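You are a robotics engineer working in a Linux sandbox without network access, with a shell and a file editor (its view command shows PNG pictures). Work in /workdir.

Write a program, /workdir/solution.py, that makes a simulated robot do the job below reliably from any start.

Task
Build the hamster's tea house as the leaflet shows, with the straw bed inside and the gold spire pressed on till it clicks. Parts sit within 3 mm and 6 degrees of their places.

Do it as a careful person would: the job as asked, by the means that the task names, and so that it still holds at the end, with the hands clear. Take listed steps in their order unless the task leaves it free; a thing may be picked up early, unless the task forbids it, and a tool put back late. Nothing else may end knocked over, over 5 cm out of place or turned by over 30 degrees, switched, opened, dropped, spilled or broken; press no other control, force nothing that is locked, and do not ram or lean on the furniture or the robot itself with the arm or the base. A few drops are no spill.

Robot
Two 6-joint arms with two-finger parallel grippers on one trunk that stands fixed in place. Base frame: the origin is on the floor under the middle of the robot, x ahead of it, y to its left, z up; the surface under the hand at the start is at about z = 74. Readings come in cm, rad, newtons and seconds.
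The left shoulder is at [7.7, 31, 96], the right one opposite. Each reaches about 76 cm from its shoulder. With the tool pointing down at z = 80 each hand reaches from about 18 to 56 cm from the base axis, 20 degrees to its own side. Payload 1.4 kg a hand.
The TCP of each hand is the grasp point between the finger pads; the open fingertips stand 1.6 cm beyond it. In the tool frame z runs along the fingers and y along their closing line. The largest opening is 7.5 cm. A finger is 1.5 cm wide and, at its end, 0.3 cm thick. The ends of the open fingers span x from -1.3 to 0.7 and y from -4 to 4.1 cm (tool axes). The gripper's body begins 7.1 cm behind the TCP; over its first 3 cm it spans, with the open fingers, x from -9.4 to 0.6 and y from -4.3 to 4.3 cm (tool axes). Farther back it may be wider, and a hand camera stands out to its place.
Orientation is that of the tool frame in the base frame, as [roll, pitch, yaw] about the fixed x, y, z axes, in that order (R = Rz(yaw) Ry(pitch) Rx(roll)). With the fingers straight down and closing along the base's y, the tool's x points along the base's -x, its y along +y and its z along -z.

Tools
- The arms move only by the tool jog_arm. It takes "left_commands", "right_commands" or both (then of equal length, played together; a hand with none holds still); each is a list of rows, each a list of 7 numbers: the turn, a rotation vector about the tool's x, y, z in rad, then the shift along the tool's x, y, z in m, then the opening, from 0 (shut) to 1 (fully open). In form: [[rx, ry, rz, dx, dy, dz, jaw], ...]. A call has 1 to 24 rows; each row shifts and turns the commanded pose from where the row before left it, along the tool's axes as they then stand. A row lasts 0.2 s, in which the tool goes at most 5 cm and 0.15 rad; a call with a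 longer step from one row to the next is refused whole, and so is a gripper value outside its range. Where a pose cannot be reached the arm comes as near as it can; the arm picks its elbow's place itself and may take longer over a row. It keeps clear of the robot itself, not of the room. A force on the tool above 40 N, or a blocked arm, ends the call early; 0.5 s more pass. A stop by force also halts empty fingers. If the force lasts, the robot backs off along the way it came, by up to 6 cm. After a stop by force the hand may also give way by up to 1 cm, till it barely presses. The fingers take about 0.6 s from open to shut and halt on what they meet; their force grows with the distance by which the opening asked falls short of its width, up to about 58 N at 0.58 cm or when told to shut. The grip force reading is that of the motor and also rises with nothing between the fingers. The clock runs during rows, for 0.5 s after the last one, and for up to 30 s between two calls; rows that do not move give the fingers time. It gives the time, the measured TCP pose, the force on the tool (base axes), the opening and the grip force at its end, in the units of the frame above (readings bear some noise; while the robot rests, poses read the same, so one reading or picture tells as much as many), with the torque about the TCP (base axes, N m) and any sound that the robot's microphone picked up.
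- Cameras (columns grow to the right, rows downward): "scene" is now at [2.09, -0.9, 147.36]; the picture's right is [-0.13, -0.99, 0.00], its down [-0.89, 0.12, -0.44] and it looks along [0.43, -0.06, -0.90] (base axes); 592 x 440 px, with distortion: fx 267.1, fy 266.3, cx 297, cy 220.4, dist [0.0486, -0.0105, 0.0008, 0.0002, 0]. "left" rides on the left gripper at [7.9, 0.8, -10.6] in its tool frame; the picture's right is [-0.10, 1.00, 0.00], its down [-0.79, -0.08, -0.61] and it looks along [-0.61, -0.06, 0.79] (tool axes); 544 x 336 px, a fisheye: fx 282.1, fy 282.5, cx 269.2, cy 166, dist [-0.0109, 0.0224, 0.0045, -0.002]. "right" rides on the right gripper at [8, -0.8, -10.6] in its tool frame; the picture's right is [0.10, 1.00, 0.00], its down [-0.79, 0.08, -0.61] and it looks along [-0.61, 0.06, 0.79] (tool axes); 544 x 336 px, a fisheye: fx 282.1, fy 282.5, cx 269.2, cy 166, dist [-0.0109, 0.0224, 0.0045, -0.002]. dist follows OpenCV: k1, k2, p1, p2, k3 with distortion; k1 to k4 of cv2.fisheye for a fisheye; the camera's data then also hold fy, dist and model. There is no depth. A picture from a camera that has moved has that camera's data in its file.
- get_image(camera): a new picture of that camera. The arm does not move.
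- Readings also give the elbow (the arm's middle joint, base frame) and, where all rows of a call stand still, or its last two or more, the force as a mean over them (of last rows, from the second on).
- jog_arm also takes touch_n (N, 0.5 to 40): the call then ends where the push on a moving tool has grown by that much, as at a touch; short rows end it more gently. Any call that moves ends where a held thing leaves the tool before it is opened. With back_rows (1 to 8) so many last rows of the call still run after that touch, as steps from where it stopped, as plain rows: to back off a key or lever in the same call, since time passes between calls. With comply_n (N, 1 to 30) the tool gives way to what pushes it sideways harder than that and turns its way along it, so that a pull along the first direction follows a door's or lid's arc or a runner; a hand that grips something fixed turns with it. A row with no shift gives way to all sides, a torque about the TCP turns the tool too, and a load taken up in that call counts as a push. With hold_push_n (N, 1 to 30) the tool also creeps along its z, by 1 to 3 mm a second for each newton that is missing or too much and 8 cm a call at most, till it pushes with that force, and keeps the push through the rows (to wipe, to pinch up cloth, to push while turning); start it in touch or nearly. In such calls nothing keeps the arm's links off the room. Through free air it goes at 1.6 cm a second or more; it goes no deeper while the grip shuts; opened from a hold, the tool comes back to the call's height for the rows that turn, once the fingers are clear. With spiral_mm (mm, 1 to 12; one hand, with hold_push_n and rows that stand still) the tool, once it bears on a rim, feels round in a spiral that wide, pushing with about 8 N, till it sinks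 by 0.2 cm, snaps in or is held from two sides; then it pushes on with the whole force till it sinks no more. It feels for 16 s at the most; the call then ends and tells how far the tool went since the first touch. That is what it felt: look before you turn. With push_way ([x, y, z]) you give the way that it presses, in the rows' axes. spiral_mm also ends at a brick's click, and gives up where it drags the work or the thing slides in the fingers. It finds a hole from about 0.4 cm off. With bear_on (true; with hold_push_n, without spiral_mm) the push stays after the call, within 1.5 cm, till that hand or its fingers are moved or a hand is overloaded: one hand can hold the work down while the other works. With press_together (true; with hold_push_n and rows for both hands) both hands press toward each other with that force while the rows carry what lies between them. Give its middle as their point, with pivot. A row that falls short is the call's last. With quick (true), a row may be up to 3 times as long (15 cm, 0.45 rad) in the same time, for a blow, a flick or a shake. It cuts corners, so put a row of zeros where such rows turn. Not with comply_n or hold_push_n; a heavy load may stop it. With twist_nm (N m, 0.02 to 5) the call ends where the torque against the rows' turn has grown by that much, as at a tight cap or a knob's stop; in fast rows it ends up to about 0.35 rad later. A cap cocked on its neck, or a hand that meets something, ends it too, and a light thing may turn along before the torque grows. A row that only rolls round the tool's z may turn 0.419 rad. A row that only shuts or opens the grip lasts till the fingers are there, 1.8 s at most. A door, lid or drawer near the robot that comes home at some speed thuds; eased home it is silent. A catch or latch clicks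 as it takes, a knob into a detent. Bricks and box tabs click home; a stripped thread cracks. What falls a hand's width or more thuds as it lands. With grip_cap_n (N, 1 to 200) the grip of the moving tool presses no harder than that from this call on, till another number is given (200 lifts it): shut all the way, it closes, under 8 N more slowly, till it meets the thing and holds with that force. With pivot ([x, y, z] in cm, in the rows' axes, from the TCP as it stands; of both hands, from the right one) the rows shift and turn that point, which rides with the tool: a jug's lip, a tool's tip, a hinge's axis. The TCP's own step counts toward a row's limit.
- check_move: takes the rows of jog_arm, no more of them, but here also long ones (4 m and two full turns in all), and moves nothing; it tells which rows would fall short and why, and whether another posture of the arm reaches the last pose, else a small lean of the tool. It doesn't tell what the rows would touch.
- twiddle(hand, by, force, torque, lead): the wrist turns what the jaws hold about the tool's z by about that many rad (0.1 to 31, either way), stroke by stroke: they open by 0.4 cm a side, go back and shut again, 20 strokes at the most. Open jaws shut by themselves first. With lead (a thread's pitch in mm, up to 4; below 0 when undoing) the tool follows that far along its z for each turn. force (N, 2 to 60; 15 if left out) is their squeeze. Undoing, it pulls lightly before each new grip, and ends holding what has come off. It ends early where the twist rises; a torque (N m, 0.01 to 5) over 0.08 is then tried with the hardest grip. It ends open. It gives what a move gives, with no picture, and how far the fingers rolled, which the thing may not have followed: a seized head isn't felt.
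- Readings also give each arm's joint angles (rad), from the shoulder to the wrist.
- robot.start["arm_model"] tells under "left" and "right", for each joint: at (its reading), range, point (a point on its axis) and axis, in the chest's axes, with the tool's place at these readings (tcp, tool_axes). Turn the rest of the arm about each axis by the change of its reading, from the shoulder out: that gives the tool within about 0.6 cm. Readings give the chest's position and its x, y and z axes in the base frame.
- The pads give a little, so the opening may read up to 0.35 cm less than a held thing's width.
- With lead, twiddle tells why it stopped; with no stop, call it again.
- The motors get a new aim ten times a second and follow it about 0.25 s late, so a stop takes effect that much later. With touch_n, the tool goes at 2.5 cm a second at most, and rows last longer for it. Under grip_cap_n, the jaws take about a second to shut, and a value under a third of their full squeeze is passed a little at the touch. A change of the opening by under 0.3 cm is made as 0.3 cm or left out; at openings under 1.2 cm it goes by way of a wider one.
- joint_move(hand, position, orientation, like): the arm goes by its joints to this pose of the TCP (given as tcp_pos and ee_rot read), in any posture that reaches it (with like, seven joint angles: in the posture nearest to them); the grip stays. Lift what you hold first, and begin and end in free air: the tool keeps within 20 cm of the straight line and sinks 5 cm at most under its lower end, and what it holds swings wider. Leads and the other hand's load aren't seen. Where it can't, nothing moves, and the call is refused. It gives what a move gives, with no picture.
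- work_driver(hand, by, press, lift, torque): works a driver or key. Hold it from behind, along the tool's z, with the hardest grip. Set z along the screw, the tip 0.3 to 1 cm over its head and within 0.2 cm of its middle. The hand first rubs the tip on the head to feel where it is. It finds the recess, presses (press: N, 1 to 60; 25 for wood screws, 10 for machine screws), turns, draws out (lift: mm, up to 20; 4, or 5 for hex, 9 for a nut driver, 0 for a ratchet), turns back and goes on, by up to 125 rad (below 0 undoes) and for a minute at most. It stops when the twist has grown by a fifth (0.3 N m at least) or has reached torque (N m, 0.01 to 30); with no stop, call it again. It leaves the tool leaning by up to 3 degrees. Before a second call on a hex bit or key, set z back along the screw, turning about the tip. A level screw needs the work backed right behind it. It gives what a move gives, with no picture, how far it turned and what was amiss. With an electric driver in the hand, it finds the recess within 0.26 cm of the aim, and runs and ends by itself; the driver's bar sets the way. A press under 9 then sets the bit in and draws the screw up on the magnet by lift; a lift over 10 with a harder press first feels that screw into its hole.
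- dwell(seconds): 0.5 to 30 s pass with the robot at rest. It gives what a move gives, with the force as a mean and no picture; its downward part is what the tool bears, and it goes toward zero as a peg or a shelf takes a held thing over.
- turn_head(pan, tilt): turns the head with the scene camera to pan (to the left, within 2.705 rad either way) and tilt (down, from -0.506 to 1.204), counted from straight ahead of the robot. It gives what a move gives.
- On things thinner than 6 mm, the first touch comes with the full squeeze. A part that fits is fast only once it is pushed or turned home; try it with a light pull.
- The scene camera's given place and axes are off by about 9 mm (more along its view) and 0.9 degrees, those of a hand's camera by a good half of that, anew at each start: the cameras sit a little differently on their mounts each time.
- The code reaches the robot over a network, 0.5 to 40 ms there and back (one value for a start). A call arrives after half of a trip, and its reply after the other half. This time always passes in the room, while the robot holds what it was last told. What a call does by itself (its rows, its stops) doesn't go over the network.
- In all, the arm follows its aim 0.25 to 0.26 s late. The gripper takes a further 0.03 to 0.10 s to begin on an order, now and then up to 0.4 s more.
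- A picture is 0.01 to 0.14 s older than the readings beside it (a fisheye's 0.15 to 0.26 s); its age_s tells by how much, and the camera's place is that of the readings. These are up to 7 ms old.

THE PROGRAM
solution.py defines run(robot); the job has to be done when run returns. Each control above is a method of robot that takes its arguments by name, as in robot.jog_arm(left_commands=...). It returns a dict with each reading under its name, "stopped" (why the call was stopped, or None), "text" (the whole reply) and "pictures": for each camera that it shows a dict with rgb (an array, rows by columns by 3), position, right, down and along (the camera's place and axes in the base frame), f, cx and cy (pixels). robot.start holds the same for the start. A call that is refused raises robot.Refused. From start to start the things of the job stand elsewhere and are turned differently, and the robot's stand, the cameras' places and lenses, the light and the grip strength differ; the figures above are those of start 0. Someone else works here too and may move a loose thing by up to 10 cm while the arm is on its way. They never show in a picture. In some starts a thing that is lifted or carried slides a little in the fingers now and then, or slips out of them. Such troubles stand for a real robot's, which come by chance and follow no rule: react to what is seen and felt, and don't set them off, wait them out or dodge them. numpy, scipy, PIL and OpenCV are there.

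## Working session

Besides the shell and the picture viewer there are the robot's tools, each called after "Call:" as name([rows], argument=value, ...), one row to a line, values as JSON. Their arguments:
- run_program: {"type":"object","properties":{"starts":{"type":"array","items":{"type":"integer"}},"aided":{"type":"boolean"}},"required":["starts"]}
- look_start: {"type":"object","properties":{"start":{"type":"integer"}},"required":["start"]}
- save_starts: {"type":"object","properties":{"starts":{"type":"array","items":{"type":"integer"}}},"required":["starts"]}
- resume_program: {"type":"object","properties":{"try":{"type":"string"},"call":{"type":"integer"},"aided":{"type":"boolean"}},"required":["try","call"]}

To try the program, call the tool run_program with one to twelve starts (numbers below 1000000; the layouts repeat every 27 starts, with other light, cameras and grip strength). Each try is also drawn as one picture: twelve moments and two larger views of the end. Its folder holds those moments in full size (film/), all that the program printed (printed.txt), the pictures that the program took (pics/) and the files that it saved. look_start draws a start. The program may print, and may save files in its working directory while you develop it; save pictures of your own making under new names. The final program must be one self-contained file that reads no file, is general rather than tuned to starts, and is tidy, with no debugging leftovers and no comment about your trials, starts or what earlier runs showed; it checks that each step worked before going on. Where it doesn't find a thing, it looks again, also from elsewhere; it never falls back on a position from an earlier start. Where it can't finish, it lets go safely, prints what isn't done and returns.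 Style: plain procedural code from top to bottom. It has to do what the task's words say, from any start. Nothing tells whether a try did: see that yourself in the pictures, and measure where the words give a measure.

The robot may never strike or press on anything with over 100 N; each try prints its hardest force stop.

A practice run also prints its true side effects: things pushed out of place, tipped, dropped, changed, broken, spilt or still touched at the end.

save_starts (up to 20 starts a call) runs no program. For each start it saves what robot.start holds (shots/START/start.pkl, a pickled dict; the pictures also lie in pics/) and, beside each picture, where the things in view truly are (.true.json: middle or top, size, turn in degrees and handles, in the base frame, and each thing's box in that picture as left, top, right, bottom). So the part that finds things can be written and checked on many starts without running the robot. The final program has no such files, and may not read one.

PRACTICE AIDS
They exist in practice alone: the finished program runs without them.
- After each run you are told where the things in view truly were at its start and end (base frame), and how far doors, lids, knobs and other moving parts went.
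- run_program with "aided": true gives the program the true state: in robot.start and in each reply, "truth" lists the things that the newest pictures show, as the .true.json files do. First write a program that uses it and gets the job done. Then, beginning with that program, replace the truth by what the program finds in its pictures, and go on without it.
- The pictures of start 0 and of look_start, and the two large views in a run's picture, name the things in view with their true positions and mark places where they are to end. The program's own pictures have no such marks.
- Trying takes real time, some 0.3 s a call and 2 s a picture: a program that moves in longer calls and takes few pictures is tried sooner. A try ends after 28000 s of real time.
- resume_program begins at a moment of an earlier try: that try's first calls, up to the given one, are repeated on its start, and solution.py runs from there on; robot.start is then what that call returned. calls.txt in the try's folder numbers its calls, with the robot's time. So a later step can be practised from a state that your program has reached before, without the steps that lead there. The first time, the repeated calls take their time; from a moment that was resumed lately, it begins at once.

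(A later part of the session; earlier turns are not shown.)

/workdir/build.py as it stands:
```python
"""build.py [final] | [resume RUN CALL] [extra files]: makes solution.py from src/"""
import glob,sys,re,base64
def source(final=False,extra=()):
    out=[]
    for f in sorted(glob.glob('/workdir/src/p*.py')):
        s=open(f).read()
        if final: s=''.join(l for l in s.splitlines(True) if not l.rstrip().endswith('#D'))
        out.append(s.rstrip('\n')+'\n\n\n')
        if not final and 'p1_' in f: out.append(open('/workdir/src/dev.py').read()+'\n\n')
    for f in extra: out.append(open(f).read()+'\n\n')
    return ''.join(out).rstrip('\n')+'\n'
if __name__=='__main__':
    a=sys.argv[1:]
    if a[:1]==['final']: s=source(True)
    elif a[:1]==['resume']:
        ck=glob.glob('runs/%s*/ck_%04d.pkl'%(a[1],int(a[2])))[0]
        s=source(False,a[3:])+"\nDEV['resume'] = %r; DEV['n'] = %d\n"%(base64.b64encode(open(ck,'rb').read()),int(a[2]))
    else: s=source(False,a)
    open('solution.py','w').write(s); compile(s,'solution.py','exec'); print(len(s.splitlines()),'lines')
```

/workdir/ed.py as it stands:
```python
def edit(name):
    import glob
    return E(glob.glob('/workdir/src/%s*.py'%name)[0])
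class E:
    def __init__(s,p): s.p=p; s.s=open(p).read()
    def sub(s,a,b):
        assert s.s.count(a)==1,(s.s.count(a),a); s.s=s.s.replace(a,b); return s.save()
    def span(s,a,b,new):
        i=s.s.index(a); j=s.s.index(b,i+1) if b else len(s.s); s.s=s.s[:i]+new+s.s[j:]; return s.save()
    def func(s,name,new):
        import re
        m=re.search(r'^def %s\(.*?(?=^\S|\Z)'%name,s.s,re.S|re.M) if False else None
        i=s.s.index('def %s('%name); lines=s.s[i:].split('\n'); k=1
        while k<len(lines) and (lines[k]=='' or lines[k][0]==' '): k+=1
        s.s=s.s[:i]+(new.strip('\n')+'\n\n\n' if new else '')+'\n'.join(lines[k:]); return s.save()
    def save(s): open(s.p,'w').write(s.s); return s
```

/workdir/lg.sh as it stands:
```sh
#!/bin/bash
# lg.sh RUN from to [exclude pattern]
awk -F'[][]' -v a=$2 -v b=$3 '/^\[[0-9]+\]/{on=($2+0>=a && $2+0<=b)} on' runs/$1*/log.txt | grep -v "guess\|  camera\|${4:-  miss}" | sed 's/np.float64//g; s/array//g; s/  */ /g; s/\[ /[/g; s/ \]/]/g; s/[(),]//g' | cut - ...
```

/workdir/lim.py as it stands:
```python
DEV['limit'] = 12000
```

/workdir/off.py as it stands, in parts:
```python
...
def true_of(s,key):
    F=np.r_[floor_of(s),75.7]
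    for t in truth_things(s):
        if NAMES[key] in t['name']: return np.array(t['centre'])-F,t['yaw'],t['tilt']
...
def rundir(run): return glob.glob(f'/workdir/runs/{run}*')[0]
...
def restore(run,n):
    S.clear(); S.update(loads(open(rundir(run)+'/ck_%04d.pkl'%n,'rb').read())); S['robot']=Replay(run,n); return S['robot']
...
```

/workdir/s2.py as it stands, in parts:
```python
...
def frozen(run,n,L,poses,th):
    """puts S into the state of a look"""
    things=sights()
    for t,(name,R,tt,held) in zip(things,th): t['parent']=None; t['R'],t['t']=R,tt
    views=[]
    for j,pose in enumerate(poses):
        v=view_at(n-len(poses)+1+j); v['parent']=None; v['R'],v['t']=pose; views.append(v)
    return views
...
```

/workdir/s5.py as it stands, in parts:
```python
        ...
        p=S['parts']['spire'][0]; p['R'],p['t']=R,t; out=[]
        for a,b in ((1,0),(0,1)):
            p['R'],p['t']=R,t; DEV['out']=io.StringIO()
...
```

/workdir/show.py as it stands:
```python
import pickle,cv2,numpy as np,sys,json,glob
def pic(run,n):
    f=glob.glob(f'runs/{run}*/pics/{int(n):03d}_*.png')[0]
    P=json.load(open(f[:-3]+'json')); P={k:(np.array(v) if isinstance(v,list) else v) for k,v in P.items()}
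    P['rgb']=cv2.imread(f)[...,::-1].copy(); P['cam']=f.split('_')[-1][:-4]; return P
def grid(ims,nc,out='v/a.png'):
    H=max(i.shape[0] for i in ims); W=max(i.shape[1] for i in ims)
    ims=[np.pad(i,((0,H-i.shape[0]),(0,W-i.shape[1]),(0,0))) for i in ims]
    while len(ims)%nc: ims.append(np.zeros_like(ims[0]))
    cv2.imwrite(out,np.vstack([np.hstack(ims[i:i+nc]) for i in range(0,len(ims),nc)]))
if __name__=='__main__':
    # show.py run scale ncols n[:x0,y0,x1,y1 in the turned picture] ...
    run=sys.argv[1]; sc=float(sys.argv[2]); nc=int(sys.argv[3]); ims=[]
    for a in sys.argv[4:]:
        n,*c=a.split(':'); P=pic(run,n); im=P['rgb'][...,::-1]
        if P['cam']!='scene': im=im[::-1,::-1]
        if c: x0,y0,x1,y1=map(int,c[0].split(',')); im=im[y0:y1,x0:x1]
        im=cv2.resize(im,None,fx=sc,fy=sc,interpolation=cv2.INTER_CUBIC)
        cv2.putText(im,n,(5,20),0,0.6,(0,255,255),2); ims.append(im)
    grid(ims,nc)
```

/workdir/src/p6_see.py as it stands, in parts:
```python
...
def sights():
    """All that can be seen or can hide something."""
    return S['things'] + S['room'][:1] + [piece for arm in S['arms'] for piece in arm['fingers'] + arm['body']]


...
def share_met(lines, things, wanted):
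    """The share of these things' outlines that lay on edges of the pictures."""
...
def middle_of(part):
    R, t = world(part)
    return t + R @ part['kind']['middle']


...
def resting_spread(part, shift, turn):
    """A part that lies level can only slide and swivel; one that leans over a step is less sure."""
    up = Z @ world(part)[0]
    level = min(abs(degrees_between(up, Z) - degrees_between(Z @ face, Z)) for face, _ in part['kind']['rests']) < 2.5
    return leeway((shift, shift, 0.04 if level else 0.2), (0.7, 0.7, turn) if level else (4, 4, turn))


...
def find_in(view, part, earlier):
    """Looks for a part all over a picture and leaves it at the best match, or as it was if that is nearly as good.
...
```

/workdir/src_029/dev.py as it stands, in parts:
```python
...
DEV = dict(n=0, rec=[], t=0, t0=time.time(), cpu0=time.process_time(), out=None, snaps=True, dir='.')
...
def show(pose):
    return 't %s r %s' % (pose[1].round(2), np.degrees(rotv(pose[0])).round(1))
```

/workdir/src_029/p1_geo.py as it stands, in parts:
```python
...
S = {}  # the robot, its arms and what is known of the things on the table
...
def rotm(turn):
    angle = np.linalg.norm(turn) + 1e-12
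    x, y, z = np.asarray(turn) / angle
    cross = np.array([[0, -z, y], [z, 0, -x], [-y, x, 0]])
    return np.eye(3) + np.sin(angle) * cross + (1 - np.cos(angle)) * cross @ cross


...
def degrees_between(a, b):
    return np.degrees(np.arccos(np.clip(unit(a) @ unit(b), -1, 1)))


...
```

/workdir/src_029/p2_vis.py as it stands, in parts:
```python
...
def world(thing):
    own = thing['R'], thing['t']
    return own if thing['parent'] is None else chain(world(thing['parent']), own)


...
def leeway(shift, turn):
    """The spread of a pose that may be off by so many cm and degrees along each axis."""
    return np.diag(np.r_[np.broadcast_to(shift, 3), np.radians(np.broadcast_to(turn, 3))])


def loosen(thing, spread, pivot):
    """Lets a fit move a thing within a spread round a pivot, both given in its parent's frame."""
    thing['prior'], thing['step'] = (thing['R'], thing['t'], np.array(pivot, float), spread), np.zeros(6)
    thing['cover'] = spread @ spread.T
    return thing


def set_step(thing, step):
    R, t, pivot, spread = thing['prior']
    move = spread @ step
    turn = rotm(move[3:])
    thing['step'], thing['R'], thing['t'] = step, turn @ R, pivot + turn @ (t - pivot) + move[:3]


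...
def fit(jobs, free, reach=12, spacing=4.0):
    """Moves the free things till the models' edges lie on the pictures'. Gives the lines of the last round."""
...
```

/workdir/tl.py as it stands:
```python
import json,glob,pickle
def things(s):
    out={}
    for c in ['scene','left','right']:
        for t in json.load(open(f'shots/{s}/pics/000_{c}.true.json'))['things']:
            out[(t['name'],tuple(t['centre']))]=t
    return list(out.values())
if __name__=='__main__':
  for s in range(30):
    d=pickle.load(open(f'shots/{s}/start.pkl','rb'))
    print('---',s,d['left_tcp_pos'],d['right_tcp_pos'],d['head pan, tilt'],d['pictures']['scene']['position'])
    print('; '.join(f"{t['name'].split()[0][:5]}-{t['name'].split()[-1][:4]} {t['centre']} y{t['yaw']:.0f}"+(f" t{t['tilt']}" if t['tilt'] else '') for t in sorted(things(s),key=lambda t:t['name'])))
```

```bash
cd /workdir && cat zp.py | head -30; W=1 python3 zp.py 029_start26 spire 45 4 4 1083 1088 1093 1138; grep -i spire runs/029_start26*/printed.txt | head; python3 -c "
from off import *
print(true_of(26,'spire'))"; ./lg.sh 029_start26 1138 1200 'miss \|widen\|follow\|guess' 200 | head -30
```

```text
# zp.py RUN name half scale ncols calls...: raw crops round a part with its wire, from looks.pkl
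from off import *
run,name,h,sc,nc=sys.argv[1:6]; h=int(h); sc=int(sc)
cks=sorted(glob.glob(rundir(run)+'/ck_*')); restore(run,int(cks[0][-8:-4])); L=pickle.load(open(rundir(run)+'/looks.pkl','rb'))
ims=[]; key,*k=name.split(':'); p=S['parts'][key][int(k[0]) if k else 0]; idx=[t is p for t in sights()].index(True)
for n,poses,th,gain in L:
    if str(n) in sys.argv[6:]:
        for j,pose in enumerate(poses):
            m=n-len(poses)+1+j; v=view_at(m); v['parent']=None; v['R'],v['t']=pose
            q=node(th[idx][1],th[idx][2],p['model']); c=project(v,q['t']+q['R']@p['kind']['middle']).astype(int)
            im=np.clip(v['rgb'],0,255).astype('u1')[...,::-1]
            if v['lens']['model']=='fisheye': im=im[::-1,::-1]; c=np.array(im.shape[1::-1])-1-c
            im=cv2.resize((255*(im/255.)**0.8).astype('u1'),None,fx=sc,fy=sc,interpolation=cv2.INTER_CUBIC)
            for w in ((0,1) if os.environ.get('W') else (0,)):
                a=wire(im.copy(),v,[q],sc) if w else im
                a=np.pad(a,((h*sc,)*2,(h*sc,)*2,(0,0)))[max(c[1],0)*sc:(max(c[1],0)+2*h)*sc,max(c[0],0)*sc:(max(c[0],0)+2*h)*sc].copy()
                cv2.putText(a,str(m),(5,20),0,0.6,(0,255,255),2); ims.append(a)
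grid(ims,int(nc))
(array([-11.3, -34.4,   0.7]), -52.0, 90)
[1138] look ['right' 0.9 [-0.19 0.03 -0.15 0.08 0.21 -0.01]]
[1138] part spire 0.90 [-0.07 0.25 -0. -0.08 0.01 -9.67] t [-12.06 -33.18 0.85] r [44.2 98.7 -34.]
[1138] TROUBLE the spire does not lie still
[1143] look ['right' 0.7 [0.14 -0.04 0.14 -0.08 -0.27 0.01]]
[1143] find spire 0.69 t [-12.31 -33.89 0.84] r [29.3 102.5 -22.8]
[1143] plan right 12.33 open 3.70 lean 15.58 t [-11.28 -34.53 1.85] r [-45.8 -158.4 -5.7] to t [-12.36 -15.79 0.19] r [3.9 14.6 -29.8] 0 0
[1148] look ['right' 0.88 [0.01 0.05 -0.06 -0.19 0.11 -0.02]]
[1148] part spire 0.87 [-0.04 0.38 -0.01 -0.39 -0.24 -17.1] t [-12.05 -33.15 0.82] r [44.6 98. -34.9]
[1153] look ['right' 0.68 [0.02 -0.01 0.07 -0.03 -0.11 0.09]]
[1153] find spire 0.68 t [-12.11 -33.49 0.74] r [37.8 97.3 -29.4]
[1153] plan right 12.90 open 2.70 lean 12.66 t [-11.25 -34.28 1.81] r [-60.2 -157.1 -7.5] to t [-12.36 -15.79 0.19] r [3.9 14.6 -29.8] 0 0
[1158] look ['right' 0.87 [-0.26 -0.03 -0.11 0.29 0.28 -0.1]]
[1158] part spire 0.82 [-0.09 0.2 -0.02 -1.1 0.24 -6.92] t [-12.07 -33.15 0.7] r [43. 95.2 -35.3]
[1161] look ['right' 0.88 [-0.21 -0.01 -0.1  -0.05 0.22 -0.01]]
[1161] part spire 0.91 [-0.03 -0.01 0.12 -2.45 -2.35 -2.51] t [-12.05 -33.11 0.72] r [43.9 91.3 -37.9]
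[1166] look ['right' 0.71 [0.35 -0.02 0.26 -0.19 -0.62 -0.07]]
[1166] find spire 0.68 t [-12.16 -33.49 0.61] r [38.3 89.4 -34.6]
[1166] plan right 11.41 open 2.70 lean 12.71 t [-11.35 -34.34 1.8] r [-65.9 -154.8 -7.7] to t [-12.36 19.79 0.19] r [-3.9 14.6 29.8] 0 0
[1171] look ['right' 0.86 [-0.17 0.09 -0.04 0.25 0.25 0.07]]
[1171] part spire 0.88 [-0.04 0.31 -0.02 -0.04 -0.28 -5.16] t [-12.09 -33.08 0.58] r [42.6 87.7 -38.3]
[1174] look ['right' 0.86 [-0.12 -0.36 -0.09 -0.03 0.28 -0.49]]
[1174] part spire 0.91 [0. -0.01 0.1 -0.79 -0.88 -0.65] t [-12.08 -33.07 0.65] r [42.7 86.4 -39.]
[1183] gap 1.37 force 32.10
[1190] look ['right' 0.68 [0.8  0.41 1.46 0.22 -0.51 0.65]]
[1190] part spire 0.63 [-0.02 0.01 0.06 0.03 -0.22 -0.37] t [-11.93 20.85 4.11] r [-3.5 13.8 31.5]
[1193] lower 0.63 [0.02 0.09 -0.63 0.14 0. 0.14] F [-0.1 -0.3 -0.9]
[1194] lower 0.43 [0. 0.05 -0.43 -0.1 0.12 0.14] F [0.7 0.3 -0.1]
[1195] lower 0.30 [-0. 0.02 -0.3 -0.27 0.2 0.13] F [0.6 -0.7 -0.9]
[1196] lower 0.29 [-0.04 -0.08 -0.29 -0.68 0.37 0.11] F [1.2 0.3 -0.2]
[1197] lower 0.22 [-0.02 -0.06 -0.22 -0.62 0.35 0.12] F [0.0 0.7 -1.3]
```

View /workdir/v/a.png

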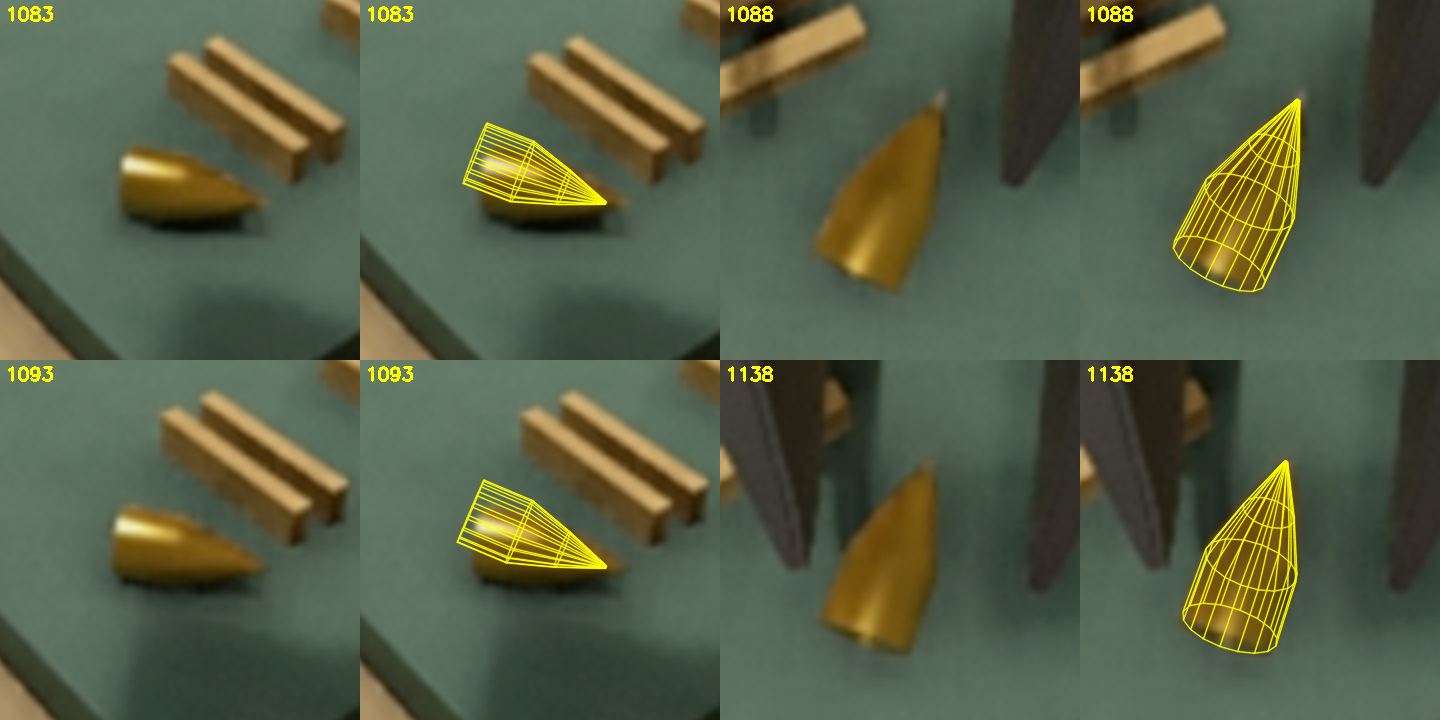

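```bash
cd /workdir && cat > s6.py <<'E'
from off import *
from s2 import frozen
import s2, re
run,n='029_start26',1083
cks=sorted(glob.glob(rundir(run)+'/ck_*')); s2.restore(run,1078); L=pickle.load(open(rundir(run)+'/looks.pkl','rb')); ns=[l[0] for l in L]
k=ns.index(n); vs=[]
for l in (L[k],L[k+1]):
    S['gain']=dict(l[3]); vs.append(frozen(run,l[0],L,l[1],l[2])[0])
p=S['parts']['spire'][0]
p['R'],p['t']=rotm(np.radians([29.7,104.3,-21.6])),np.array([-12.5,-34.13,1.05])
DEV['out']=sys.stdout
find_in(vs[1],p,[vs[0]])
p['R'],p['t']=rotm(np.radians([42.7,86.4,-39.])),np.array([-12.08,-33.07,0.75])
things=sights()
lines=fit([(v,things,[p]) for v in vs],[loosen(p,leeway(0.5,8),middle_of(p))],8,2.5)
print(share_met(lines,things,[p]),show(world(p)),degrees_between(p['R'][:,2],Z))
find_in(vs[1],p,[vs[0]])
E
python3 s6.py
```

```text
[1078]     guess spire [-11.5 -34.    0.8] 0.27 0.73 t [-12.08 -33.15   1.03] r [ 46.8  99.5 -34.2]
[1078]     guess spire [-11.5 -34.    0.8] 0.70 0.67 t [-12.11 -33.04   0.72] r [ 41.2  82.9 -41.3]
[1078]     guess spire [-11.5 -34.    0.8] 0.70 0.69 t [-12.08 -33.14   1.04] r [ 47.   99.7 -34.3]
[1078]     guess spire [-11.5 -34.    0.8] 0.68 0.69 t [-12.08 -33.14   1.04] r [ 46.9  99.8 -34.2]
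[1078]     guess spire [-11.5 -34.    0.8] 0.68 0.66 t [-12.13 -33.03   0.72] r [ 40.9  83.  -41. ]
[1078]     guess spire [-11.5 -34.    0.8] 0.53 0.43 t [-11.55 -33.83  -0.01] r [0.  0.  0.1]
[1078]     guess spire [-11.5 -34.    0.8] 0.53 0.43 t [-11.56 -33.82  -0.01] r [ 0.   0.1 16. ]
[1078] find spire 0.73 t [-12.08 -33.15   1.03] r [ 46.8  99.5 -34.2]
0.7746478873239436 t [-12.07 -33.05   0.18] r [ 36.2  82.2 -44.3] 86.90410274554309
[1078]     guess spire [-11.5 -34.    0.8] 0.86 0.88 t [-12.08 -33.04   0.17] r [ 35.6  81.9 -44.9]
[1078]     guess spire [-11.5 -34.    0.8] 0.70 0.67 t [-12.11 -33.04   0.72] r [ 41.2  82.9 -41.3]
[1078]     guess spire [-11.5 -34.    0.8] 0.70 0.69 t [-12.08 -33.14   1.04] r [ 47.   99.7 -34.3]
[1078]     guess spire [-11.5 -34.    0.8] 0.68 0.69 t [-12.08 -33.14   1.04] r [ 46.9  99.8 -34.2]
[1078]     guess spire [-11.5 -34.    0.8] 0.68 0.66 t [-12.13 -33.03   0.72] r [ 40.9  83.  -41. ]
[1078]     guess spire [-11.5 -34.    0.8] 0.53 0.43 t [-11.55 -33.83  -0.01] r [0.  0.  0.1]
[1078] find spire 0.88 t [-12.08 -33.04   0.17] r [ 35.6  81.9 -44.9]
```

```bash
cd /workdir && python3 - <<'E'
from ed import edit
edit('p6').sub("""    best = 0.0, part['R'], part['t']
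    for place""","""    best, earlier = (0.0, part['R'], part['t']), [loosen(one, leeway(0.5, 0.1), one['t']) for one in earlier]
    for place""").sub("""                loosen(part, resting_spread(part, 0.5, 8), middle_of(part))
""","""                loosen(part, resting_spread(part, 0.5, 8), middle_of(part))
                for one in earlier:
                    set_step(one, np.zeros(6))
""").sub("for one in (view, *earlier)], [part], reach, 2.5)","for one in (view, *earlier)], [part, *earlier], reach, 2.5)").sub("    Its edges have to fit the earlier views too. Tells","    Its outline has to fit the earlier views too, if a little to the side. Tells")
E
sed -i 's/for a,b in ((1,0),(0,1)):/for a,b in ((1,0),):/' s5.py; timeout 570 python3 s5.py 2>&1 | tail -40
```

```text
14 1141 single 90 angle 64 | 90 {90: 0.88, 108: 0.75, 0: 0.53}
15 1171 single 90 angle 77 | 90 {90: 0.94, 108: 0.58, 0: 0.46}
16 942 single 108 angle 50 | 108 {108: 0.77, 90: 0.74, 0: 0.41}
16 952 single 106 angle 63 | 90 {108: 0.72, 90: 0.83, 0: 0.41}
16 962 single 105 angle 62 | 90 {108: 0.72, 90: 0.8, 0: 0.45}
17 1024 single 107 angle 52 | 90 {108: 0.77, 90: 0.8}
17 1035 single 107 angle 55 | 90 {108: 0.79, 90: 0.8}
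17 1046 single 108 angle 63 | 90 {108: 0.78, 90: 0.78}
20 1135 single 90 angle 65 | 90 {90: 0.86, 108: 0.59, 0: 0.49}
23 1153 single 108 angle 76 | 108 {108: 0.56, 90: 0.45, 0: 0.33}
23 1165 single 108 angle 79 | 108 {108: 0.4, 90: 0.33}
23 1217 single 107 angle 50 | 108 {108: 0.8, 90: 0.7, 0: 0.49}
25 984 single 90 angle 48 | 90 {90: 0.78, 108: 0.7, 0: 0.48}
25 1048 single 90 angle 44 | 90 {90: 0.82, 108: 0.74, 0: 0.51}
25 1120 single 90 angle 46 | 90 {90: 0.71, 0: 0.61, 108: 0.63}
26 1083 single 107 angle 50 | 90 {108: 0.78, 90: 0.9}
26 1093 single 107 angle 46 | 107 {108: 0.82, 90: 0.81, 0: 0.54}
26 1103 single 107 angle 46 | 107 {108: 0.82, 90: 0.81, 0: 0.56}
62 1099 single 108 angle 65 | 108 {108: 0.89, 90: 0.7, 0: 0.49}
62 1146 single 108 angle 62 | 108 {108: 0.82, 90: 0.69, 0: 0.52}
62 1187 single 108 angle 64 | 108 {108: 0.82, 90: 0.7, 0: 0.52}
90 1244 single 107 angle 46 | 90 {108: 0.66, 90: 0.8, 0: 0.38}
90 1254 single 90 angle 65 | 90 {90: 0.87, 108: 0.72, 0: 0.64}
90 1299 single 108 angle 60 | 108 {108: 0.91, 90: 0.78, 0: 0.51}
```

```bash
cd /workdir && python3 - <<'E'
from ed import edit
edit('p6').sub("+ 0.05 * (number == 0)\n","\n                merit += 0.05 * (number == 0 and not earlier)\n").sub("/ 2 \n","/ 2\n")
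E
python3 build.py lim.py && python3 -m pyflakes solution.py 2>/dev/null | head; rm -rf src_030; cp -r src src_030
```

```text
2186 lines
```

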